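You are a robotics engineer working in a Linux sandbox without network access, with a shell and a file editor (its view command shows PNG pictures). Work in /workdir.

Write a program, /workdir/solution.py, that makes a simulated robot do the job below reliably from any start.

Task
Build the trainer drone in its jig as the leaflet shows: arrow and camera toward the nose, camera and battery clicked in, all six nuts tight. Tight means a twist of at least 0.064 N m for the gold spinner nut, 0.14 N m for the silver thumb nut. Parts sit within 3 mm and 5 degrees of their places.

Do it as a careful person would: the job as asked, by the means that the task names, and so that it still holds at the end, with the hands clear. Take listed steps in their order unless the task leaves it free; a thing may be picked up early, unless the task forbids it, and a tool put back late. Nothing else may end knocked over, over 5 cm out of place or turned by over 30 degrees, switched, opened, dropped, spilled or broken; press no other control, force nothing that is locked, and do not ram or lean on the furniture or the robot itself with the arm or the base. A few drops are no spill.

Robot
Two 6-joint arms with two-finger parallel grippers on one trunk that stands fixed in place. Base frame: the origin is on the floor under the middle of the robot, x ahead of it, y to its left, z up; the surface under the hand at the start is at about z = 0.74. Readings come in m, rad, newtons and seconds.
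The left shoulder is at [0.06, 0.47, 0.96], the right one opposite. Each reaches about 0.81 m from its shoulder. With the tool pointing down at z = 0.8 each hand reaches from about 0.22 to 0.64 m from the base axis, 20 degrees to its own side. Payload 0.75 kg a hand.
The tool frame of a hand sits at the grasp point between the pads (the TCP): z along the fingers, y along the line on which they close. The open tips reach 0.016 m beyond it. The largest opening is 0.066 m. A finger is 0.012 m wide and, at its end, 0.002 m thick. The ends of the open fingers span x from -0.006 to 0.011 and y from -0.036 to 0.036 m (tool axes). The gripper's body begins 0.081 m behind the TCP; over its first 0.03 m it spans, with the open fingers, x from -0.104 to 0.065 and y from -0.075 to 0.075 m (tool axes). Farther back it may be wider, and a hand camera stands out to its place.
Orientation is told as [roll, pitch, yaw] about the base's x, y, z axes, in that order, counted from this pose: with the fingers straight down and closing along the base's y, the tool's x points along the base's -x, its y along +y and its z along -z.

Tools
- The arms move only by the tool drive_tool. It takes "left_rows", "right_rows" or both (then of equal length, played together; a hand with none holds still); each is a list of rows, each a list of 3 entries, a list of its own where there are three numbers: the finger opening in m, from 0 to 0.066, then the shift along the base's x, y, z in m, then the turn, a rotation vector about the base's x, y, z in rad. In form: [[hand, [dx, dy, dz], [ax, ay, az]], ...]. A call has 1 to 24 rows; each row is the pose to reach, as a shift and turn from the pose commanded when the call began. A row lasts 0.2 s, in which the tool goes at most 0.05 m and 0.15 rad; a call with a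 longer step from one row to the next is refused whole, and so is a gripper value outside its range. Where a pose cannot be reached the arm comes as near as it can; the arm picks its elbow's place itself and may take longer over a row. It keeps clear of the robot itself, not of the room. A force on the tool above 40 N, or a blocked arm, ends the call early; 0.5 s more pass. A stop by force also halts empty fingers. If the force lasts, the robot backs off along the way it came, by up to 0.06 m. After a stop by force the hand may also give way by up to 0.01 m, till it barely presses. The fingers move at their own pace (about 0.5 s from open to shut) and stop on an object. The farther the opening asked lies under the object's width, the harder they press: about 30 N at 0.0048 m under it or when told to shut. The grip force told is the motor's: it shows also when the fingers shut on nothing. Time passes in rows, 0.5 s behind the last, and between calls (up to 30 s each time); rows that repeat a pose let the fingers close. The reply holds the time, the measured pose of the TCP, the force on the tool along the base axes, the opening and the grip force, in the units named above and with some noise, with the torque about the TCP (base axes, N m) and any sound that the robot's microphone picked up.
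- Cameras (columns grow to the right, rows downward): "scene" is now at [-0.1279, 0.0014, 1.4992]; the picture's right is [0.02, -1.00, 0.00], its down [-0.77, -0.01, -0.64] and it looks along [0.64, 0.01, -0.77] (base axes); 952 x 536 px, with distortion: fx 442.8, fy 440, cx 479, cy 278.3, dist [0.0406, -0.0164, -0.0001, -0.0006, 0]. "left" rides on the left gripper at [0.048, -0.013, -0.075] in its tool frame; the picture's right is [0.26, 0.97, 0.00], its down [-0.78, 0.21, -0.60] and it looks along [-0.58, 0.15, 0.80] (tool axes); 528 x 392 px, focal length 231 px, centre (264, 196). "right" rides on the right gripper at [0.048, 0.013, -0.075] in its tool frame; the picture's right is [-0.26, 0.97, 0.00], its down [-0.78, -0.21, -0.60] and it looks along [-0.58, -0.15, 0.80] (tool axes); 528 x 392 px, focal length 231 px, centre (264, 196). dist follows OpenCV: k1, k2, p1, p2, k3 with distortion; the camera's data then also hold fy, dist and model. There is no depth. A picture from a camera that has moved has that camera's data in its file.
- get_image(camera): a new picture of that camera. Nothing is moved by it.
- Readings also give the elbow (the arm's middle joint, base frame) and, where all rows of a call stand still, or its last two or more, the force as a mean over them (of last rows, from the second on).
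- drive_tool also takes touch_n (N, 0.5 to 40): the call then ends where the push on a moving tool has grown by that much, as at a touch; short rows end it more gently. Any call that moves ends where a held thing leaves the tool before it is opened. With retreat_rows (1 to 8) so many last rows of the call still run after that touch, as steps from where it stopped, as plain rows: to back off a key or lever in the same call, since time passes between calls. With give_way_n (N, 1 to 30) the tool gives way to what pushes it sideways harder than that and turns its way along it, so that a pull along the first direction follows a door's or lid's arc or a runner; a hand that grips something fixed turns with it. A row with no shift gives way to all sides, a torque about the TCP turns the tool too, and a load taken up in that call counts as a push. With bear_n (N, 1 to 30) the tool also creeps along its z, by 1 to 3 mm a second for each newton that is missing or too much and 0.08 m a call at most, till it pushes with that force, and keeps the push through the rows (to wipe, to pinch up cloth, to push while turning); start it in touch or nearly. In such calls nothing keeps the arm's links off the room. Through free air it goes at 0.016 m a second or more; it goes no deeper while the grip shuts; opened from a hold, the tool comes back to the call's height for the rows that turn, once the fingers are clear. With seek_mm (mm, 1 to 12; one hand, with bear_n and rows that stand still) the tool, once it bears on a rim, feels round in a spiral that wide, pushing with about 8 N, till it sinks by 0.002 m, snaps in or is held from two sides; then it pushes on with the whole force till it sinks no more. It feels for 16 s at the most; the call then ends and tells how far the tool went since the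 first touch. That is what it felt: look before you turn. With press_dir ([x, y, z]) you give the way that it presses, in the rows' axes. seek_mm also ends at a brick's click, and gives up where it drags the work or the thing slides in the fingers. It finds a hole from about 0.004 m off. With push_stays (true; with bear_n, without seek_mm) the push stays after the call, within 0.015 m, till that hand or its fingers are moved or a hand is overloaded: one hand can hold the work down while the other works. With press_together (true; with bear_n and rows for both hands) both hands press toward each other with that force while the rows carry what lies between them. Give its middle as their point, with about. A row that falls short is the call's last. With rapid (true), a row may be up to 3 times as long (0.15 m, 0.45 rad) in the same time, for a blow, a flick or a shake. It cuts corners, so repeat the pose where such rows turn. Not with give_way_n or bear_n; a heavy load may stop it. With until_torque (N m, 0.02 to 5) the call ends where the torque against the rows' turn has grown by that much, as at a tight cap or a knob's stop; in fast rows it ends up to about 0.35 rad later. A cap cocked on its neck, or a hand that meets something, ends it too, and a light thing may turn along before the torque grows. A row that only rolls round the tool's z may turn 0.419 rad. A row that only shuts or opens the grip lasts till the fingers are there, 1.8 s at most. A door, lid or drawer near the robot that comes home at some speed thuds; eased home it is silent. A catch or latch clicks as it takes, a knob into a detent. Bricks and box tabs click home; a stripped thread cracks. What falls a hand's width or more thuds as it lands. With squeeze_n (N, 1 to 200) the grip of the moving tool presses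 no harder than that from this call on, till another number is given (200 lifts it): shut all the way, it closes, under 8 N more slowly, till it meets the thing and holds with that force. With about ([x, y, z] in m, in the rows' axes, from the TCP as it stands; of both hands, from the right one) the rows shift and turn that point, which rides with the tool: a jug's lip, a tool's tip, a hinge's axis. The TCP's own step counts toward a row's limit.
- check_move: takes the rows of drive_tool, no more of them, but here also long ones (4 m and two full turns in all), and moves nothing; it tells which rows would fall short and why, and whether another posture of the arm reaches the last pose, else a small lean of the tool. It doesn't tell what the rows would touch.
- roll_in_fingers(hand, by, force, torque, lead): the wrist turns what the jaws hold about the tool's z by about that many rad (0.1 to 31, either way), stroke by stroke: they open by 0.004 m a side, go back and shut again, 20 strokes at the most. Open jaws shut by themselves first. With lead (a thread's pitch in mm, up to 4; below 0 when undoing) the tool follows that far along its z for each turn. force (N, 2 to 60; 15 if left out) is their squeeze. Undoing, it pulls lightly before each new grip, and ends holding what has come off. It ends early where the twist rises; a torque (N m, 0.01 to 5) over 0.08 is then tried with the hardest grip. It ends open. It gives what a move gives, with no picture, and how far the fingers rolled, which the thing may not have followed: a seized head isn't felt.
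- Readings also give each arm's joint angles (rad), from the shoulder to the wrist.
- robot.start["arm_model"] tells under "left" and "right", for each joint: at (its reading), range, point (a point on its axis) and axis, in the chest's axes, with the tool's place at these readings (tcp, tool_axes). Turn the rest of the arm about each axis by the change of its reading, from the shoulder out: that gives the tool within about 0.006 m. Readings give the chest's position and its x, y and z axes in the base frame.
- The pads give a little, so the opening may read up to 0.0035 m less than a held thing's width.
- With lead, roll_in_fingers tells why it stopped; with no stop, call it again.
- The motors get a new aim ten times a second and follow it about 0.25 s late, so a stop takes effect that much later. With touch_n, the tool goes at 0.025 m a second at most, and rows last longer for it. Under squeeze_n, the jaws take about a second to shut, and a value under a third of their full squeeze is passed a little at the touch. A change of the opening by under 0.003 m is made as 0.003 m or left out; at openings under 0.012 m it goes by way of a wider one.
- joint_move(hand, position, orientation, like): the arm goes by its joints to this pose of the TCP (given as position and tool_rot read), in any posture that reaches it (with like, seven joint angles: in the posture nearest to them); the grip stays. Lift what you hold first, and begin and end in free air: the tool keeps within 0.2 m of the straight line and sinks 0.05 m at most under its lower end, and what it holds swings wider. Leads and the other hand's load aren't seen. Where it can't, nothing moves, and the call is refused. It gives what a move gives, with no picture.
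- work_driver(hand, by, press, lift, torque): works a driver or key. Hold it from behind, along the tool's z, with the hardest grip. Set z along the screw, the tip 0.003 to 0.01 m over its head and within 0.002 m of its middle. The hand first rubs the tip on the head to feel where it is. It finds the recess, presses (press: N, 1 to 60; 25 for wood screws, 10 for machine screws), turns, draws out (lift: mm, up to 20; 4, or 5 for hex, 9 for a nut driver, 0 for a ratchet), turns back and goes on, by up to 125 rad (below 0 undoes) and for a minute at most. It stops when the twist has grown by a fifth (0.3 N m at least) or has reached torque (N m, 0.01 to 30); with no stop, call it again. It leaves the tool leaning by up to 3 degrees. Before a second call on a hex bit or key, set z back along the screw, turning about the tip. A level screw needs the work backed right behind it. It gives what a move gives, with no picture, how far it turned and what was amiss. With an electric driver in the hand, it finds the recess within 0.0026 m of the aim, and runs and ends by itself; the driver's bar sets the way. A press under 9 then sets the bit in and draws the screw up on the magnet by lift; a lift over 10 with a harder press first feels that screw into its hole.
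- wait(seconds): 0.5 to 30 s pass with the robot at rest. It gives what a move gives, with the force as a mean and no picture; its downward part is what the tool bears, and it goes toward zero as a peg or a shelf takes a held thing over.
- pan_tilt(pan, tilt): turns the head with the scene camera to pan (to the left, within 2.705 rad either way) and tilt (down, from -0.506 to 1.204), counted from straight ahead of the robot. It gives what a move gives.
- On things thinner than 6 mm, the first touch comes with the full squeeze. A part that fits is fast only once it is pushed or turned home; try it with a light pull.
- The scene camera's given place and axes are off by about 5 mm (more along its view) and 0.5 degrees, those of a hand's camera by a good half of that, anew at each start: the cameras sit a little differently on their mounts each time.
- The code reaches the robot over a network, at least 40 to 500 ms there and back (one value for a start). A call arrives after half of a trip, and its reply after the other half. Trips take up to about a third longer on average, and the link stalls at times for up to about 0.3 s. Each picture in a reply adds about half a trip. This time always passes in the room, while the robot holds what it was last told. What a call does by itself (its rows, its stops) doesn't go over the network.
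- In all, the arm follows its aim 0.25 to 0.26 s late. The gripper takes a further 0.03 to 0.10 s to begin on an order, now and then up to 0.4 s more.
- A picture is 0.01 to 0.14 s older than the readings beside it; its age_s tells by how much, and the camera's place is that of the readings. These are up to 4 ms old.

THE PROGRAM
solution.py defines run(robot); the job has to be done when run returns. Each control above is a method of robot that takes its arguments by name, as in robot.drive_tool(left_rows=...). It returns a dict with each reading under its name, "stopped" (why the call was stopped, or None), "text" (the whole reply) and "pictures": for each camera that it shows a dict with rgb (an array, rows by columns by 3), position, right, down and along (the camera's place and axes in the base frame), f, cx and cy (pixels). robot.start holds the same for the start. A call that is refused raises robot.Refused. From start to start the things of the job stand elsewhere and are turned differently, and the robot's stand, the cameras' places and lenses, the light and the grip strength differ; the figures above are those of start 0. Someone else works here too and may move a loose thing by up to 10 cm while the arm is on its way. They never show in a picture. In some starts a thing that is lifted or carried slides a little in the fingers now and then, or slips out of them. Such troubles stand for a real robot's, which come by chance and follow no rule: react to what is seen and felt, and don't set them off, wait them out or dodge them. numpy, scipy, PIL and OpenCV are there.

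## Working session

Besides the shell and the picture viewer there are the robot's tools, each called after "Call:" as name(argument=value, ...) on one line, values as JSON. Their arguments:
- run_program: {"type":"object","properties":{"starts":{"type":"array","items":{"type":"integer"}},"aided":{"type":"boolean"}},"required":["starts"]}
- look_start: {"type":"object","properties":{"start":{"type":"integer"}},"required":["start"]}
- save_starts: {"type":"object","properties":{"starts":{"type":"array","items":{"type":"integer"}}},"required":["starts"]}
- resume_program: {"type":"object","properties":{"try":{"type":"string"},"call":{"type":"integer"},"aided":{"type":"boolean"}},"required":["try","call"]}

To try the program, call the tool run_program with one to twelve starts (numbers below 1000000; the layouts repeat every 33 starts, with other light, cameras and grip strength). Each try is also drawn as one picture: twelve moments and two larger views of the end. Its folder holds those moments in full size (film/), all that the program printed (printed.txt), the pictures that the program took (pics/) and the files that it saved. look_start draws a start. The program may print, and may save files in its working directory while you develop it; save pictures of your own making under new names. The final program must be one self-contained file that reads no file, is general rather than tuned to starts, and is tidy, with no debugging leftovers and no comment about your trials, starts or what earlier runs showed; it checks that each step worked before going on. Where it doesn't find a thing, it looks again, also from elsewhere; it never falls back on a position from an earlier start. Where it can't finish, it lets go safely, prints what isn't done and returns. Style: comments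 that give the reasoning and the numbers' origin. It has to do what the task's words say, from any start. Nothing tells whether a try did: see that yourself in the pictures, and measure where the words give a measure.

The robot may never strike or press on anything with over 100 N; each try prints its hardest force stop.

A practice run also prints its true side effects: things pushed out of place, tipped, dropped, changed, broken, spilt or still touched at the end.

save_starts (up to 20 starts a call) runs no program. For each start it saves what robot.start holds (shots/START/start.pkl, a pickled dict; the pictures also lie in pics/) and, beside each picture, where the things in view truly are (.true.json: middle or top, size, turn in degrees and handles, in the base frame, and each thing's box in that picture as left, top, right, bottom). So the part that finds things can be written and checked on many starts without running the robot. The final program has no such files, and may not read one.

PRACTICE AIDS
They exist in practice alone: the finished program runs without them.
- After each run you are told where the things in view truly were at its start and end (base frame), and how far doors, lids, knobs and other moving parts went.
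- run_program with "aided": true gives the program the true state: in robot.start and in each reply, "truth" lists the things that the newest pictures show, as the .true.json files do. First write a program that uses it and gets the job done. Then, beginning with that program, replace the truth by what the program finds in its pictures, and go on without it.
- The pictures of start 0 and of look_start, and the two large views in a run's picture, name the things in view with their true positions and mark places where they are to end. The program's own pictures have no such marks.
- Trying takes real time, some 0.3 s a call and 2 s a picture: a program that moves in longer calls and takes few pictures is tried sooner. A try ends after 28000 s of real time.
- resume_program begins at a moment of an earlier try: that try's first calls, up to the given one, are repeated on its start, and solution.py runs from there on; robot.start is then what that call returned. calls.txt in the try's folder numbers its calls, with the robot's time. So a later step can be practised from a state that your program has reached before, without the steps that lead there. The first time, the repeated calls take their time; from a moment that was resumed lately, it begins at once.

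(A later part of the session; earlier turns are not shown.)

```bash
cd /workdir/dev; cat calib.py bench.py
```

```text
from hand import *
from scipy.optimize import least_squares
#--
FLAT = np.array([0.01, 0.01, 0.002, 0.015, 0.015, 0.2])


def fit_mount(hand, shots):
    """Finds where the camera truly sits from the outlines of the fingertips, which move by a known amount."""
    views, outlines = [shot.bare(hand.told_mount) for shot in shots], []
    for view in views:
        o = Outline(view, view.fingers, np.eye(4), [], 100)
        # Only the straight last 34 mm of a finger are modelled well.
        o.weight = o.weight * (o.points[:, 2] > -18 * MM)
        o.search(24)
        outlines.append(o)
    steps = np.arange(-8, 8.1) * MM
    shifts = np.stack(np.meshgrid(steps, steps, steps), -1).reshape(-1, 3)
    score = -0.5 * (norm(shifts) / 0.003) ** 2
    for o in outlines:
        k = o.weight > 0
        moves = shifts @ o.jacobian(o.points, 0)[k, :3].T
        score += (o.worth[k] * np.exp(-0.5 * ((o.found[k] - moves[..., None]) / 2) ** 2)).max(2).sum(1)
    T, stiffness = pose(None, shifts[score.argmax()]), np.diag(1 / np.array([0.003] * 3 + [0.006] * 3) ** 2)
    for reach in (5, 4, 3, 2, 2):
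        H, g = stiffness.copy(), -stiffness @ np.r_[T[:3, 3], turn_of(T)]
        for view in views:
            o = Outline(view, view.fingers, T, [], 300)
            o.search(reach)
            points, spread = apply(T, o.points), 0.4 * reach
            miss, trust = o.pull(points, spread)
            J = o.jacobian(points, T[:3, 3])
            w = trust * o.weight * (o.points[:, 2] > -18 * MM) * min(1.0, o.step / 6) / spread ** 2
            H += J.T @ (J * w[:, None])
            g += J.T @ (miss * w)
        d = np.linalg.solve(H, g)
        T = shifted(turned(T, rot(d[3:]), T[:3, 3]), d[:3])
    return inv(T) @ hand.told_mount


# How large the errors of an arm may be: the large joints are off by a degree, the wrist's by three.
ARM_ERRORS = np.array([0.025, 0.012, 0.015, 0.06, 0.06, 0.06] + [0.003] * 3 + [0.0015] * 3 + [0.005] * 3)


def fit_arms(hands, sightings, guess):
    """Calibrates the arms so that all sightings of the jig agree, and returns the jig's pose.

    A sighting is a hand, its joints' readings and the jig's pose in the frame of its camera.
    guess is where the scene camera saw the jig.
    """
    def misses(x):
        for hand, errors in zip(hands, x[3:].reshape(-1, 15)):
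            hand.calibrate(errors.copy())
        back = inv(pose(rot_z(x[2]), (x[0], x[1], TABLE)))
        E = np.array([back @ hand.tool_at(q + hand.offsets) @ hand.mount @ seen for hand, q, seen in sightings])
        # A sighting is good to some 0.5 mm and 3 mrad, the scene camera to 8 mm and 6 mrad.
        return np.r_[E[:, :3, 3].ravel() / 0.0005, Rotation.from_matrix(E[:, :3, :3]).as_rotvec().ravel() / 0.003,
                     x[3:] / np.tile(ARM_ERRORS, len(hands)), (x[:3] - first[:3]) / (0.008, 0.008, 0.006)]

    first = np.r_[guess[:2, 3], yaw_of(guess), np.concatenate([hand.errors for hand in hands])]
    x = least_squares(misses, first, x_scale=0.01, max_nfev=8).x
    x = least_squares(misses, x, x_scale=0.01, max_nfev=8, loss='soft_l1', f_scale=2.0).x
    return pose(rot_z(x[2]), (x[0], x[1], TABLE))


def park(hand):
    """The joints with the hand drawn in beside the bench, out of the scene camera's and the other hand's way."""
    return hand.joints_for(pose(tool_turn(0.3 * MIRROR[hand.side], 0), SHOULDER[hand.side] + (0.22, 0, 0.03)))


def bearing(hand, point):
    return math.atan2(*(point[:2] - SHOULDER[hand.side][:2])[::-1])


def outlook(hand, target, distance, R, uv, lowest):
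    """The joints for a look at a point: the tool turned by R, and leaning out as far as the reach demands."""
    out = bearing(hand, target)
    for lean in np.arange(0, 1.2, 0.05):
        T = hand.viewpoint(target, distance, rot(lean * np.array([math.sin(out), -math.cos(out), 0])) @ R, uv)
        q = hand.joints_for(T)
        if reachable(q) and q[2] > 0.8 and T[2, 3] > lowest:
            return q
    return None


# Looks at the jig that turn every joint: heading, lean and roll (rad), distance (m), and the fingers' opening.
JIG_LOOKS = [(0, 0.45, 0, 0.30, WIDEST), (-0.7, 0.45, 0.2, 0.26, WIDEST), (-1.4, 0.2, -0.3, 0.26, 0.03),
             (0, 0.75, 0, 0.24, WIDEST), (0, 0.3, 0, 0.20, 0.045), (0.7, 0.45, -0.2, 0.26, WIDEST),
             (1.4, 0.2, 0.3, 0.26, 0.03), (0.3, 0.9, 0, 0.32, WIDEST)]


def calibrate(hands, guess):
    """Has each hand look at the jig from all round. Returns the jig's pose and the pictures."""
    jig, seen, taken = guess, [], []
    for hand in hands:
        s, middle, shots = MIRROR[hand.side], jig[:3, 3] + 0.02 * UP, []
        for heading, lean, roll, distance, opening in JIG_LOOKS:
            R = rot_z(bearing(hand, middle) + s * heading) @ rot_y(-lean) @ rot_x(s * roll) @ DOWN
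            q = outlook(hand, middle, distance, R, (264, 90), TABLE + 0.12)
            if q is None:
                continue
            hand.opening = opening
            hand.follow(hand.swing(q))
            shot = hand.look()
            shots.append(shot)
            hand.white = np.median([x.table for x in shots if x.table is not None], 0).astype(np.float32)
            for x in shots:
                x.white = hand.white
            guesses = [jig] + [T for _, T in Finder(shot).guesses(JIG, np.eye(3), jig[:2, 3], 0.16, 2)]
            T, match, _ = max((fit([shot], JIG.shape, T, [], [0.02] * 3 + [0.08] * 3, (10, 6, 3, 2)) for T in guesses),
                              key=lambda found: found[1])
            if match > 0.5:
                seen.append((hand, shot.joints, inv(shot.T) @ T))
                jig = fit_arms(hands, seen, guess)
        if sum(h is hand for h, _, _ in seen) < 3:
            raise Trouble(f'the {hand.side} hand does not see the jig')
        hand.mount, hand.opening = fit_mount(hand, shots), WIDEST
        jig = fit_arms(hands, seen, guess)
        taken += shots
        hand.follow(hand.swing(park(hand)))
    for shot in taken:
        shot.place()
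    return jig, taken
from calib import *
#--


class Part:
    def __init__(self, kind, T, match=1.0):
        self.kind, self.T, self.match = kind, T, match

    @property
    def body(self):
        return self.kind.shape, self.T

    @property
    def middle(self):
        return apply(self.T, self.kind.shape.middle)

    @property
    def foot(self):
        """How high its lowest corner is above the table."""
        return apply(self.T, np.vstack([self.kind.shape.a, self.kind.shape.b]))[:, 2].min() - TABLE

    def sunk_in(self, other, depth):
        """The share of this part that lies deeper than depth in another."""
        if norm(self.middle - other.middle) > self.kind.shape.radius + other.kind.shape.radius:
            return 0.0
        return (other.kind.shape.distance(apply(inv(other.T) @ self.T, self.kind.shape.core)) < -depth).mean()

    def clashes(self, other):
        """Whether two sightings take up the same room, so that one of them is false."""
        if other.kind not in KIT or self.kind not in KIT:
            return self.sunk_in(other, 1.5 * MM) > 0.4
        twins = self.kind is other.kind and norm(self.middle - other.middle) < 0.3 * self.kind.shape.radius
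        return twins or max(self.sunk_in(other, -1.5 * MM), other.sunk_in(self, -1.5 * MM)) > 0.3


def nearby(parts, point, radius):
    return [part.body for part in parts if norm(part.middle - point) < radius + part.kind.shape.radius]


def best_views(views, kind, T, count):
    """The views that show most of a part, and largest."""
    points, middle = apply(T, kind.shape.core), apply(T, kind.shape.middle)
    worth = np.array([v.shows(v.pixels(points)).mean() ** 2 * v.f / norm(v.eye - middle) for v in views])
    return [views[i] for i in np.argsort(-worth)[:count] if worth[i] > 0.35 * worth.max()]


def slid(T, kind, view, lift):
    """A pose moved along a view's line of sight, so that it lies higher by lift and looks much the same."""
    ray = view.eye - apply(T, kind.shape.middle)
    return shifted(T, ray * lift / ray[2])


def leeway(kind, raised=False):
    """How far a lying part may be from a guess: flat on the table, unless it may lie on other things."""
    return np.array([0.01, 0.01, 0.008, 0.12, 0.12, 0.2]) if kind.slants or raised else FLAT


def agreement(views, kind, T, others):
    """How well a pose matches in each view, allowing for the millimetre or two by which the views disagree."""
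    fits = [fit([view], kind.shape, T, others, [0.0015] * 3 + [0.02] * 3, (3, 2), 150) for view in views]
    return sum(match * length for _, match, length in fits) / max(1e-6, sum(length for _, _, length in fits))


def look_for(kind, views, turns, near, span, others, lifts=(0,)):
    """The best fit of a kind that lies within span of a sighting, and higher than that by one of the lifts."""
    views = best_views(views, kind, near, 3)
    middle = apply(near, kind.shape.middle)
    patch = views[0].cropped(middle, span + 1.2 * kind.shape.radius) if views else None
    if patch is None:
        return Part(kind, near, 0.0)
    finder, sd = Finder(patch), leeway(kind, len(lifts) > 1)
    lift = middle[2] - apply(kind.resting(near[:3, :3]), kind.shape.middle)[2]
    guesses = [guess for R in turns for guess in finder.guesses(kind, R, middle[:2], span + 0.8 * kind.shape.radius, 4, lift)]
    guesses = [near] + [T for _, T in sorted(guesses, key=lambda guess: -guess[0])
                        if norm(apply(T, kind.shape.middle) - middle) < 1.5 * span + 0.3 * kind.shape.radius][:4]
    fits = sorted((fit(views[:1], kind.shape, T, others, sd, (5, 2), 150) for T in guesses), key=lambda x: -x[1])
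    found = []
    for T, match, _ in fits[:3]:
        if match > 0.85 * fits[0][1] and all(gap(T, part.T)[1] > 0.3 for part in found):
            T = max((fit(views, kind.shape, slid(T, kind, views[0], dz), others, sd, (6, 3), 100) for dz in lifts),
                    key=lambda x: x[1])[0]
            found.append(Part(kind, T, agreement(views, kind, T, others)))
    return max(found, key=lambda part: part.match, default=Part(kind, near, 0.0))


def recognise(kind, wanted, finder, views, turns, centre, span, known):
    """Spots parts of a kind in one picture, checks them in the others, and returns the best that are new."""
    parts = [part for part in known if part.kind in KIT]
    fixtures = [part for part in known if part.kind not in KIT]
    apart = 0.5 if kind.shape.radius > 0.05 else 9
    guesses = sorted((guess for R in turns for guess in finder.guesses(kind, R, centre, span, 4 * wanted + 2, apart=apart)),
                     key=lambda guess: -guess[0])
    sightings = []
    for _, T in guesses[:4 * wanted + 4]:
        T, match, _ = fit([finder.view], kind.shape, T, nearby(parts, T[:3, 3], 0.1), leeway(kind), (4, 2), 150)
        if match > 0.3 and not any(Part(kind, T).clashes(other) for other in parts):
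            sightings.append(Part(kind, T, match))
    tried, checked, found = [], [], []
    for seen in sorted(sightings, key=lambda part: -part.match):
        sure = sum(part.match > kind.sure + 0.05 for part in checked) >= wanted
        if sure or len(tried) > 2 * wanted or any(seen.clashes(other) for other in tried + checked):
            continue
        lifts = (0, 0.007, 0.014, 0.021) if kind.slants else (0, 0.008) if any(
            seen.sunk_in(other, -0.01) > 0 for other in fixtures) else (0,)
        part = look_for(kind, views, turns, seen.T, 0.015, nearby(parts, seen.middle, 0.1), lifts)
        tried.append(seen)
        rivals = [other for other in checked if part.clashes(other)]
        if (part.foot > -(8 if kind.slants else 4) * MM and all(part.match > other.match for other in rivals)
                and not any(part.clashes(other) for other in known)):
            checked = [other for other in checked if other not in rivals] + [part]
    return sorted((part for part in checked if part.match > kind.sure), key=lambda part: -part.match)[:wanted]


def scene_view(robot):
    picture = robot.get_image(camera='scene')['pictures']['scene']
    return View(picture, table_colour(View(picture, 1.0)))


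def spot(kind, view, centre, span, sd):
    """The best fit of a large thing in one picture."""
    fits = [fit([view], kind.shape, T, [], sd, (12, 6, 3, 2)) for _, T in Finder(view).guesses(kind, UPRIGHT[0], centre, span, 5)]
    T, match, _ = max(fits, key=lambda x: x[1], default=(None, 0, 0))
    return Part(kind, T, match) if match > kind.sure else None


class Bench:
    """What is known of the things on the bench."""

    def __init__(self, robot):
        self.robot, self.hands = robot, [Hand(robot, side) for side in SHOULDER]
        self.fixtures, self.loose, self.built, self.last_seen = [], [], [], {}

    @property
    def things(self):
        return self.fixtures + self.built + self.loose

    def missing(self, kind):
        return KIT.get(kind, 1) - sum(part.kind is kind for part in self.things)

    def set_up(self):
        """Finds the jig and the leaflet, and calibrates both arms and the scene camera on the jig."""
        for hand in self.hands:
            hand.jump(park(hand))
        for pan, tilt in ((0, 0.9), (0.15, 1.0), (-0.15, 0.8)):
            self.robot.pan_tilt(pan=pan, tilt=tilt)
            scene = scene_view(self.robot)
            seen = spot(JIG, scene, (0.45, 0), (0.3, 0.45), FLAT)
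            if seen:
                break
        else:
            raise Trouble('the jig is not to be seen')
        self.jig, _ = calibrate(self.hands, seen.T)
        self.scene_error = self.jig @ inv(seen.T)
        scene.T = self.scene_error @ scene.T
        leaflet = spot(LEAFLET, scene, (0.8, 0), (0.25, 0.6), [0.03, 0.03, 0.003, 0.01, 0.03, 0.1])
        self.fixtures = [Part(JIG, self.jig)] + [leaflet] * bool(leaflet)

    def sweep(self, hand, stagger=0.0):
        """Pictures from 0.27 m of all of the bench that a hand reaches."""
        s, shots = MIRROR[hand.side], []
        hand.opening = WIDEST
        for x, y in [(x, 0.36) for x in np.arange(0.27, 0.73, 0.09)] + [(0.66, 0.05), (0.38, 0.05), (0.28, 0.05)]:
            q = outlook(hand, np.array([x + stagger, -s * (y + stagger), TABLE]), 0.27, tool_turn(0.2 * s, 0), (264, 70), TABLE + 0.14)
            if q is not None:
                hand.follow(hand.swing(q))
                shots.append(hand.look())
        hand.follow(hand.swing(park(hand)))
        return shots

    def take_stock(self, kinds, pictures, shots, centre, span):
        """Looks through pictures for the missing parts of some kinds, as they usually lie and then as if fallen."""
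        for fallen in (False, True):
            for picture in pictures:
                finder = None
                for kind in kinds:
                    turns = kind.falls if fallen else kind.rests
                    if self.missing(kind) > 0 and turns:
                        finder = finder or Finder(picture)
                        finder.explained = picture.mask([p.body for p in self.things if p.kind in KIT or p.kind is LEAFLET])
                        found = recognise(kind, self.missing(kind), finder, shots, turns, centre, span, self.things)
                        (self.loose if kind in KIT else self.fixtures).extend(found)

    def survey(self, stagger=0.0):
        shots = [shot for hand in self.hands for shot in self.sweep(hand, stagger)]
        scene = scene_view(self.robot)
        scene.T = self.scene_error @ scene.T
        self.take_stock(list(KIT) + [RACK, PEG_BOARD], [scene] + shots, shots, (0.52, 0), (0.32, 0.72))
```

```bash
cd /workdir/dev; cat plan.py work.py
```

```text
from bench import *
#--
HOVER = 0.05
# The jig is screwed to the bench this far behind its front edge. Before that edge stands the robot's own deck.
BENCH_FRONT = 0.243
OWN_DECK = Shape([box(0, 195, -800, 800, 700, 840, BLACK)]), np.eye(4)


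def skin(low, high, spacing):
    """Points all over the sides and the first end of a four-sided loft."""
    low, high = np.array(low, float), np.array(high, float)
    u, v, w = (np.linspace(0, 1, int(length / spacing) + 2) for length in (
        norm(high[1] - high[0]), norm(high[3] - high[0]), norm(high[0] - low[0])))
    u, v, w = (x.reshape(-1, 1) for x in np.meshgrid(u, v, w))
    c = low[:, None] * (1 - w) + high[:, None] * w
    points = (c[0] * (1 - u) + c[1] * u) * (1 - v) + (c[3] * (1 - u) + c[2] * u) * v
    return points[((u % 1 == 0) | (v % 1 == 0) | (w == 0)).ravel()] * MM


def hand_points():
    """Points on the hand in the tool's frame, and with which finger each moves (1, -1, or 0 for none).

    The blocks are the rail, the unused camera, the wrist and the hand's camera, each grown by 3 mm.
    """
    rings = [[(x0, y0, z), (x1, y0, z), (x1, y1, z), (x0, y1, z)] for z, x0, x1, y0, y1 in FINGER_SECTIONS]
    finger = np.vstack([skin(a, b, spacing) for a, b, spacing in zip(rings, rings[1:], (4.5, 7, 9, 10))])
    blocks = np.vstack([skin(*([(x0, -y, z), (x1, -y, z), (x1, y, z), (x0, y, z)] for z in (z0, z1)), spacing)
                        for x0, x1, y, z0, z1, spacing in ((-40, 28, 78, -72, -108, 9), (-107, -52, 24, -78, -133, 9),
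                                                           (-38, 38, 33, -108, -200, 20), (34, 62, 26, -61, -89, 9))])
    sides = np.r_[np.ones(len(finger)), -np.ones(len(finger)), np.zeros(len(blocks))]
    return np.vstack([finger, finger * (1, -1, 1), blocks]).astype(np.float32), sides.astype(np.float32)


HAND, FINGER_SIDE = hand_points()
CORNERS = np.unique((HAND @ np.array([(x, y, z) for x in (-2, -1, -0.3, 0.3, 1, 2) for y in (-0.3, 0.3) for z in (1,)]).T).argmax(0))


def hand_at(tools, openings, some=slice(None)):
    """The hand's points for a stack of tool poses."""
    tools = np.asarray(tools, np.float32)
    spread = np.multiply.outer(np.broadcast_to(openings, len(tools)) / 2, FINGER_SIDE[some]).astype(np.float32)
    return HAND[some] @ tools[:, :3, :3].transpose(0, 2, 1) + tools[:, None, :3, 3] + spread[..., None] * tools[:, None, :3, 1]


class Room:
    """A map of how high things stand on the bench, in cells of 1 mm. Hands come and go from above."""

    CORNER, CELLS = np.array([0.1, -0.8]), np.array([950, 1600])

    def __init__(self, bodies):
        self.maps = {0: np.full(self.CELLS, TABLE, np.float32)}
        for shape, T in bodies + [OWN_DECK]:
            for (low, high, _, _), normals, offsets in zip(shape.solids, shape.normals, shape.offsets):
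                corners = apply(T, np.vstack([low, high]))
                cells = np.rint((corners[:, :2] - self.CORNER) / MM).astype(np.int32)
                (i0, j0), (i1, j1) = np.clip([cells.min(0), cells.max(0) + 1], 0, self.CELLS)
                if i0 == i1 or j0 == j1:
                    continue
                inside = np.zeros((i1 - i0, j1 - j0), np.uint8)
                cv2.fillConvexPoly(inside, cv2.convexHull((cells - (i0, j0))[:, ::-1].astype(np.int32)), 1)
                x, y = np.ogrid[i0:i1, j0:j1]
                x, y, top = x * MM + self.CORNER[0] - T[0, 3], y * MM + self.CORNER[1] - T[1, 3], corners[:, 2].max()
                for n, offset in zip(normals @ T[:3, :3].T, offsets):
                    if n[2] > 0.2:
                        top = np.minimum(top, T[2, 3] + (offset - n[0] * x - n[1] * y) / n[2])
                patch = self.maps[0][i0:i1, j0:j1]
                np.maximum(patch, top * inside, out=patch)

    def headroom(self, points, margin):
        """The least height of each set of points above all that lies within margin (mm) of them."""
        if margin not in self.maps:
            self.maps[margin] = cv2.dilate(self.maps[0], cv2.getStructuringElement(cv2.MORPH_ELLIPSE, (2 * margin + 1,) * 2))
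        i, j = (np.clip((points[..., k] - np.float32(self.CORNER[k] - MM / 2)) * np.float32(1 / MM), 0, self.CELLS[k] - 1)
                .astype(np.int32) for k in (0, 1))
        return (points[..., 2] - self.maps[margin][i, j]).min(-1)


class Grips:
    """All ways to hold a kind: the tool's poses in the part's frame, turned round each hold's closing axis."""

    def __init__(self, kind):
        rows = []
        for centre, axis, width, cost in kind.holds:
            ahead = -UP if abs(axis[2]) < 0.5 else np.array([1.0, 0, 0])
            for angle in np.radians(np.arange(-180, 180, 6)):
                z = rot(axis * angle) @ ahead
                R = np.column_stack([np.cross(axis, z), axis, z])
                if any((lie @ z)[2] < -0.45 for lie in kind.rests + kind.falls if abs(lie[2] @ axis) < 0.5) or z[2] < -0.45:
                    rows.append((pose(R, centre - R @ PAD), centre, width, cost))
        T, centre, width, cost = (np.array(column) for column in zip(*rows))
        # The open fingers and the rest of the hand have to keep off the part itself.
        free = np.ones(len(T), bool)
        for first in range(0, len(T), 100):
            points = hand_at(T[first:first + 100], width[first:first + 100] + 6 * MM)
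            for ball, normals, offsets in zip(kind.shape.balls, kind.shape.normals, kind.shape.offsets):
                grip, point = np.nonzero(((points - ball[:3].astype(np.float32)) ** 2).sum(-1) < (ball[3] + MM) ** 2)
                free[first + grip[(points[grip, point] @ normals.T - offsets).max(1) < 0.3 * MM]] = False
        self.T, self.centre, self.width, self.cost = T[free], centre[free], width[free], cost[free]


GRIPS = {}


def grips_of(kind):
    if kind not in GRIPS:
        GRIPS[kind] = Grips(kind)
    return GRIPS[kind]


def strain(hand, tools):
    """A cost for how near each pose takes the arm to its limits; infinite beyond them."""
    q = hand.joints_for(tools)
    slack = np.minimum(q - LOWEST, HIGHEST - q) / (0.2, 0.08, 0.35, 0.3, 0.3, 0.15)
    return np.where(reachable(q), (np.maximum(0, 1 - slack) ** 2).sum(-1), np.inf)


def ease(hand, kind, T, exact=False):
    """The cost of each grip on a part at pose T, the things round it aside.

    Where the place has to be exact, it also counts how flat the camera looks at it, and whether the camera shows
    the points that have to fit.
    """
    grips = grips_of(kind)
    tools = T @ grips.T
    cost = np.full(len(tools), np.inf)
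    k = np.flatnonzero((tools[:, 2, 2] < -0.5) & (abs(tools[:, 2, 1]) < 0.6) & ((grips.cost < ROUGH) | (not exact)))
    k = k[hand_at(tools[k], grips.width[k], CORNERS)[..., 2].min(1, initial=9) > TABLE - 0.5 * MM]
    tools = tools[k]
    above = tools + np.outer(np.r_[UP, 0], [0, 0, 0, max(HOVER, exact * (kind.entry + 0.015))])
    flat = 1 - unit(tools[:, :3, :3] @ (hand.mount[:3, 3] - PAD))[:, 2]
    cost[k] = (grips.cost[k] / 2 + np.maximum(strain(hand, tools), strain(hand, above))
               + 1.5 * (1 + tools[:, 2, 2]) + (1.5 if exact else 0.5) * flat)
    if exact:
        seen = ((kind.marks - grips.T[k, None, :3, 3]) @ grips.T[k, :3, :3] - hand.mount[:3, 3]) @ hand.mount[:3, :3]
        u, v = (seen[..., axis] / np.maximum(seen[..., 2], MM) * 231 for axis in (0, 1))
        # The shut fingers fill the picture from 35 px above its middle down, but for the gap between them.
        hidden = (abs(u) > 250) | (v < -185) | ((v > -35 + 0.3 * abs(u)) & (abs(u) > 20))
        cost[k] += 1.2 * hidden.mean(1)
    return cost


def crowding(room, tools, width):
    """A cost for how near the hand, its fingers open by 4 mm a side or shut, comes to things; infinite if it touches."""
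    cost = np.zeros(len(tools))
    for first in range(0, len(tools), 100):
        k = slice(first, first + 100)
        points = np.hstack([hand_at(tools[k], width[k] + 8 * MM), hand_at(tools[k], width[k], slice(0, 2 * (FINGER_SIDE > 0).sum(), 2))])
        cost[k] = sum(price * (room.headroom(points, margin) < -0.5 * MM) for margin, price in ((3, 1.0), (6, 0.4), (10, 0.15)))
        cost[k][room.headroom(points, 1) < -0.5 * MM] = np.inf
    return cost


def cheapest(kind, cost, places, batch=60, most=900):
    """The grip that costs least once the crowding at some places, each a room and the part's pose in it, is added."""
    grips, best, pick = grips_of(kind), np.inf, None
    order = np.argsort(cost)[:most]
    order = order[np.isfinite(cost[order])]
    for first in range(0, len(order), batch):
        k = order[first:first + batch]
        total = cost[k]
        for room, T in places:
            k, total = k[total < best], total[total < best]
            total = total + crowding(room, T @ grips.T[k], grips.width[k])
        if len(k) and total.min() < best:
            best, pick = total.min(), k[total.argmin()]
    return best, pick


class Move:
    """One carry: a hand takes a part with a grip and sets it down at a pose."""

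    def __init__(self, cost, hand, grip, goal, final):
        self.cost, self.hand, self.grip, self.goal, self.final = cost, hand, grip, goal, final


def direct(hands, part, seats, room, penalty):
    """The best way to take a part straight to one of its seats."""
    moves = []
    for hand in hands:
        take = ease(hand, part.kind, part.T) + penalty
        for seat in seats:
            cost, grip = cheapest(part.kind, take + ease(hand, part.kind, seat, True), [(room, part.T), (room, seat)])
            moves.append(Move(cost, hand, grip, seat, True))
    return min(moves, key=lambda move: move.cost)


def resting_places(kind, room, jig, count=10):
    """Free spots of the bench, spread out and as near as may be to where both hands reach, each with a cost."""
    spots = np.stack(np.meshgrid(np.arange(0.26, 0.62, 0.01), np.arange(-0.45, 0.451, 0.01)), -1).reshape(-1, 2)
    far = np.max([norm(spots - shoulder[:2]) for shoulder in SHOULDER.values()], 0)
    outline = np.vstack([kind.shape.a[::len(kind.shape.a) // 40 + 1], kind.shape.core])
    places = []
    for R in kind.rests:
        lying = np.array([kind.resting(rot_z(yaw) @ R) for yaw in np.radians(np.arange(0, 360, 30 if kind.fold < 2 else 15))])
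        free, roomy = np.zeros((2, len(spots), len(lying)), bool)
        for k, T in enumerate(lying):
            points = (apply(T, outline) * (1, 1, 0) + np.pad(spots, ((0, 0), (0, 1)), constant_values=TABLE)[:, None])
            feet = apply(T, kind.shape.a)
            front = spots[:, 0] + feet[feet[:, 2] < TABLE + 0.5 * MM, 0].min()
            free[:, k] = (room.headroom(points, 6) > -0.5 * MM) & (front > jig[0, 3] - BENCH_FRONT + 0.025)
            roomy[:, k] = room.headroom(points, 20) > -0.5 * MM
        worth = np.where(free.any(1), 0.3 * free.mean(1) + 0.2 * (free & roomy).mean(1) - 3 * far, -np.inf)
        for _ in range(count):
            i = worth.argmax()
            places += [(shifted(T, (*spots[i], 0)), 0.3 * ~ok) for T, ok in zip(lying[free[i]], roomy[i][free[i]])]
            worth[norm(spots - spots[i]) < 0.055] = -np.inf
    return places


def by_relay(hands, part, seats, room, jig, penalty):
    """The best first carry of a way that sets the part down on the bench and takes it up anew.

    Where one such stop is not enough, it is the carry that brings the part nearest to being taken on.
    """
    kind, ways = part.kind, []
    take = {hand: ease(hand, kind, part.T) + penalty for hand in hands}
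    give = {(hand, i): ease(hand, kind, seat, True) for hand in hands for i, seat in enumerate(seats)}
    grips = grips_of(kind)
    for table, poses in ((take, [part.T] * len(hands)), (give, seats * len(hands))):
        for cost, T in zip(table.values(), poses):
            k = np.flatnonzero(np.isfinite(cost))
            cost[k] += crowding(room, T @ grips.T[k], grips.width[k])
    give = {hand: np.min([cost for (h, _), cost in give.items() if h is hand], 0) for hand in hands}
    onward = min(hands, key=lambda hand: give[hand].min())
    for T, tight in resting_places(kind, room, jig):
        here = {hand: ease(hand, kind, T) for hand in hands}
        first, second = (min(((table[hand] + here[hand]).min(), k) for k, hand in enumerate(hands)) for table in (take, give))
        stuck = 8 + 5 * norm(T[:2, 3] - SHOULDER[onward.side][:2]) + 2 * (T[2, 2] < 0.9)
        ways.append((first[0] + min(second[0], stuck) + tight, tight, stuck, T, here))
    best = Move(np.inf, None, None, None, False)
    for bound, tight, stuck, T, here in sorted(ways, key=lambda way: way[0]):
        if bound >= best.cost - 0.1:
            break
        onward_cost = min(min(cheapest(kind, give[hand] + here[hand], [(room, T)], most=120)[0] for hand in hands), stuck)
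        for hand in hands:
            cost, grip = cheapest(kind, take[hand] + here[hand], [(room, T)], most=120)
            if cost + onward_cost + tight < best.cost:
                best = Move(cost + onward_cost + tight, hand, grip, T, False)
    return best


def next_move(hands, part, seats, room, jig, penalty=0.0):
    """A stop on the way costs time and adds a chance of dropping the part, which is worth about 1.5."""
    straight = direct(hands, part, seats, room, penalty)
    if straight.cost < 3.0:
        return straight
    stop = by_relay(hands, part, seats, room, jig, penalty)
    return straight if straight.cost < stop.cost + 1.5 else stop


def seats_in(jig):
    """The leaflet's steps in their order, each a kind and where it goes. The jig's x runs to the tail."""
    def at(x, y, z, degrees=0):
        return jig @ pose(rot_z(math.radians(degrees)), np.array([x, y, z]) * MM)

    arms, clamp = DECK + PLATE, DECK + PLATE + BAR
    tray, prop = clamp + TUBE, arms + MOTOR
    motors = {d: MOTOR_X * rot_z(math.radians(d))[:2, 0] for d in (45, -45, 135, -135)}
    return ([(BOTTOM, at(0, 0, DECK))]
            + [(GREY_ARM if abs(d) < 90 else RED_ARM, at(0, 0, arms, d)) for d in motors]
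            + [(CLAMP_PLATE, at(0, 0, clamp)), (CAMERA, at(SOCKET_X, 0, arms)), (BOARD, at(0, 0, clamp + 2)), (TRAY, at(0, 0, tray))]
            + [(THUMB_NUT, at(x, 0, tray + PLATE)) for x in (STUD_X, -STUD_X)] + [(BATTERY, at(0, 0, tray + PLATE))]
            + [(BLUE_PROP if d in (45, -135) else WHITE_PROP, at(*xy, prop)) for d, xy in motors.items()]
            + [(SPINNER, at(*xy, prop + HUB)) for xy in motors.values()])


def alike(kind, seat):
    """All poses in which a part does as well as in a seat. A propeller or a nut may be turned anyhow."""
    count = kind.fold if kind.fold in (1, 2) else 24
    return [seat @ pose(rot_z(2 * math.pi * k / count)) for k in range(count)]
from plan import *
#--


def raised(hand, T, level):
    """The joints with the tool lifted to a level, and drawn in as far as the reach demands."""
    inward = unit((SHOULDER[hand.side] - T[:3, 3]) * (1, 1, 0))
    for pull in np.arange(0, 0.15, 0.01) if level > T[2, 3] else ():
        q = hand.joints_for(shifted(T, UP * (level - T[2, 3]) + pull * inward))
        if reachable(q):
            return q
    return hand.joints_for(T)


def clearance(hand, room, path):
    """How high the hand and its load pass over things along a path of joint angles."""
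    tools = np.array([hand.tool_at(q) for q in path])
    points = hand_at(tools, max(hand.width, hand.opening))
    if hand.load:
        shape = hand.load.kind.shape
        load = apply(hand.load.T, np.vstack([shape.a, (shape.a + shape.b) / 2, shape.core]))
        points = np.hstack([points, load @ tools[:, :3, :3].transpose(0, 2, 1) + tools[:, None, :3, 3]])
    return room.headroom(points, 10).min()


def route(hand, room, goal):
    """A way to a pose: straight up, across at the lowest level that clears all by 25 mm, and straight down."""
    start, best, path = hand.T, -np.inf, None
    for level in TABLE + np.arange(0.05, 0.34, 0.02):
        up, over = raised(hand, start, level), raised(hand, goal, level)
        across = hand.swing(over, up)
        free = clearance(hand, room, np.vstack([up, across]))
        if free > best:
            best, path = free, [hand.line(hand.tool_at(up), 0.15), across, hand.line(goal, 0.15, hand.tool_at(over))]
        if free > 0.025:
            break
    return np.vstack(path)


class Worker(Bench):
    """Carries parts about the bench."""

    def room(self, but=None):
        return Room([part.body for part in self.things if part is not but])

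    def rest(self, hands):
        for hand in hands:
            if np.abs(hand.q - park(hand)).max() > 0.1:
                hand.follow(route(hand, self.room(), hand.tool_at(park(hand))))

    def travel(self, hand, goal):
        self.rest(other for other in self.hands if other is not hand)
        if hand.doubt > 3:
            hand.follow(hand.line(hand.tool_at(raised(hand, hand.T, hand.T[2, 3] + HOVER))))
        if hand.follow(route(hand, self.room(), goal)):
            raise Trouble('the hand was stopped on its way')

    def overlook(self, hand, point, distance, headings=(0.5, -0.5)):
        """Pictures of a point from above, from its two sides."""
        room, shots = self.room(), []
        for heading in headings:
            for d in distance + np.arange(0, 0.16, 0.02):
                q = outlook(hand, point, d, tool_turn(bearing(hand, point) + heading, 0), (264 + 150 * heading, 80), TABLE)
                if q is not None and clearance(hand, room, [q]) > 0.025:
                    self.travel(hand, hand.tool_at(q))
                    shots.append(hand.look())
                    break
        return shots

    def around(self, part):
        return nearby([other for other in self.things if other is not part], part.middle, 0.08)

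    def inspect(self, hand, part):
        """Measures a loose part closely."""
        kind, others = part.kind, self.around(part)
        hand.opening = WIDEST
        shots = self.overlook(hand, part.middle, max(0.15, 2.5 * kind.shape.radius))
        seen = look_for(kind, shots, [part.T[:3, :3]], part.T, 0.01, others, (0, 0.004))
        level, tilt = kind.levelled(seen.T)
        log('inspect', kind.name, show(inv(part.T) @ seen.T), seen.match, 'foot', seen.foot * 1e3, 'tilt', math.degrees(tilt))  #D
        if tilt < 0.2 and shots:
            level = fit(shots, kind.shape, level, others, [0.003] * 3 + [0.002, 0.002, 0.05], (4, 3, 2))[0]
            flat = Part(kind, level, agreement(shots, kind, level, others))
            log('   flat', flat.match, 'foot', flat.foot * 1e3)  #D
            seen = flat if flat.match > seen.match - 0.03 else seen
        for shot in shots: note('inspect ' + kind.name, shot, [seen.body], others)  #D
        if seen.match < kind.sure - 0.1:
            self.lose(part, f'the {kind.name} is no longer where it was')
        part.T, part.match = seen.T, seen.match

    def lose(self, part, why):
        if part in self.loose:
            self.loose.remove(part)
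        self.last_seen[part.kind] = part.middle
        raise Trouble(why)

    def search(self, kind):
        """Looks for a missing part round where it was last seen, and then all over the bench."""
        if kind in self.last_seen:
            point = self.last_seen.pop(kind) * (1, 1, 0) + TABLE * UP
            hand = self.nearest(point)
            hand.opening = WIDEST
            shots = self.overlook(hand, point, 0.3, (0.5, 0, -0.5))
            self.take_stock([kind], shots, shots, point[:2], 0.15)
        for stagger in (0.03, -0.03):
            if self.missing(kind):
                self.rest(self.hands)
                self.survey(stagger)

    def nearest(self, point):
        return min(self.hands, key=lambda hand: norm(point - SHOULDER[hand.side]))

    def take(self, hand, part, grip):
        kind, grips, others = part.kind, grips_of(part.kind), self.around(part)
        hold, width, first, shots = grips.T[grip], grips.width[grip], part.T, []

        def look():
            shots.append(hand.look())
            part.T, match, length = fit(shots, kind.shape, part.T, others, [1.5 * MM, 1.5 * MM, MM, 0.003, 0.003, 0.02], (4, 3, 2), prior=first)
            log('refit', show(inv(first) @ part.T), match, length)  #D
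            note('refit ' + kind.name, shots[-1], [part.body], others)  #D
            if agreement(shots[-1:], kind, part.T, others) < 0.5 * part.match:
                hand.go(shifted(hand.T, HOVER * UP))
                self.lose(part, f'the {kind.name} is no longer where it was')

        hand.opening = min(WIDEST, width + 0.03)
        self.travel(hand, shifted(part.T @ hold, HOVER * UP))
        look()
        room = self.room(part)
        hand.opening = min(WIDEST, width + next((spare for spare in (0.018, 0.013) if room.headroom(
            hand_at([part.T @ hold], width + spare), 3)[0] > -0.5 * MM), 0.008))
        hand.follow(hand.line(part.T @ hold, 0.06), free=False)
        look()
        hand.settle(part.T @ hold, MM, 2, PAD, MM)
        log('grasp miss', show(inv(part.T @ hold) @ hand.T))  #D
        hand.send([0.0] * 4, squeeze_n=200)
        log('closed', hand.width * 1e3, 'of', width * 1e3, show(inv(part.T @ hold) @ hand.T))  #D
        # The fingers draw the part to the middle between them.
        held = inv(hand.T) @ part.T
        held[1, 3] -= apply(held, grips.centre[grip])[1]
        self.loose.remove(part)
        hand.load, hand.expected = Part(kind, held), held
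        hand.go(shifted(hand.T, HOVER * UP), 0.06, free=False)
        self.weigh_up(hand, hand.look())

    def weigh_up(self, hand, shot):
        """Measures how the load lies in the fingers. It turns most easily about the line on which they close."""
        load, view, fingers = hand.load, shot.bare(hand.mount), [(shot.fingers, np.eye(4))]
        sd = np.array([0.7 * MM, 0.3 * MM, 0.7 * MM, 0.005, 0.008, 0.015])

        def tried(T, doubt, reaches):
            return fit([view], load.kind.shape, T, fingers, sd * doubt, reaches, 200, pivot=apply(inv(T), PAD))[:2]

        T, match = tried(hand.expected, 1, (4, 3, 2))
        d = lambda T: show(pose(T[:3, :3] @ hand.expected[:3, :3].T, apply(T @ inv(hand.expected), PAD) - PAD))  #D
        log('in hand', d(T), match, hand.width * 1e3)  #D
        if match < load.match - 0.02:
            starts = [turned(hand.expected, rot_y(angle), PAD) for angle in (-0.14, -0.08, -0.04, 0.04, 0.08, 0.14)]
            slid, better = max((tried(start, (1, 1, 1, 2, 3, 2), (6, 3, 2)) for start in starts), key=lambda x: x[1])
            log('   slid', d(slid), better)  #D
            if better > match + 0.02:
                T, match, hand.expected = slid, better, slid
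        note('held ' + load.kind.name, view, [(load.kind.shape, T)], fingers)  #D
        load.T, load.match = T, match
```

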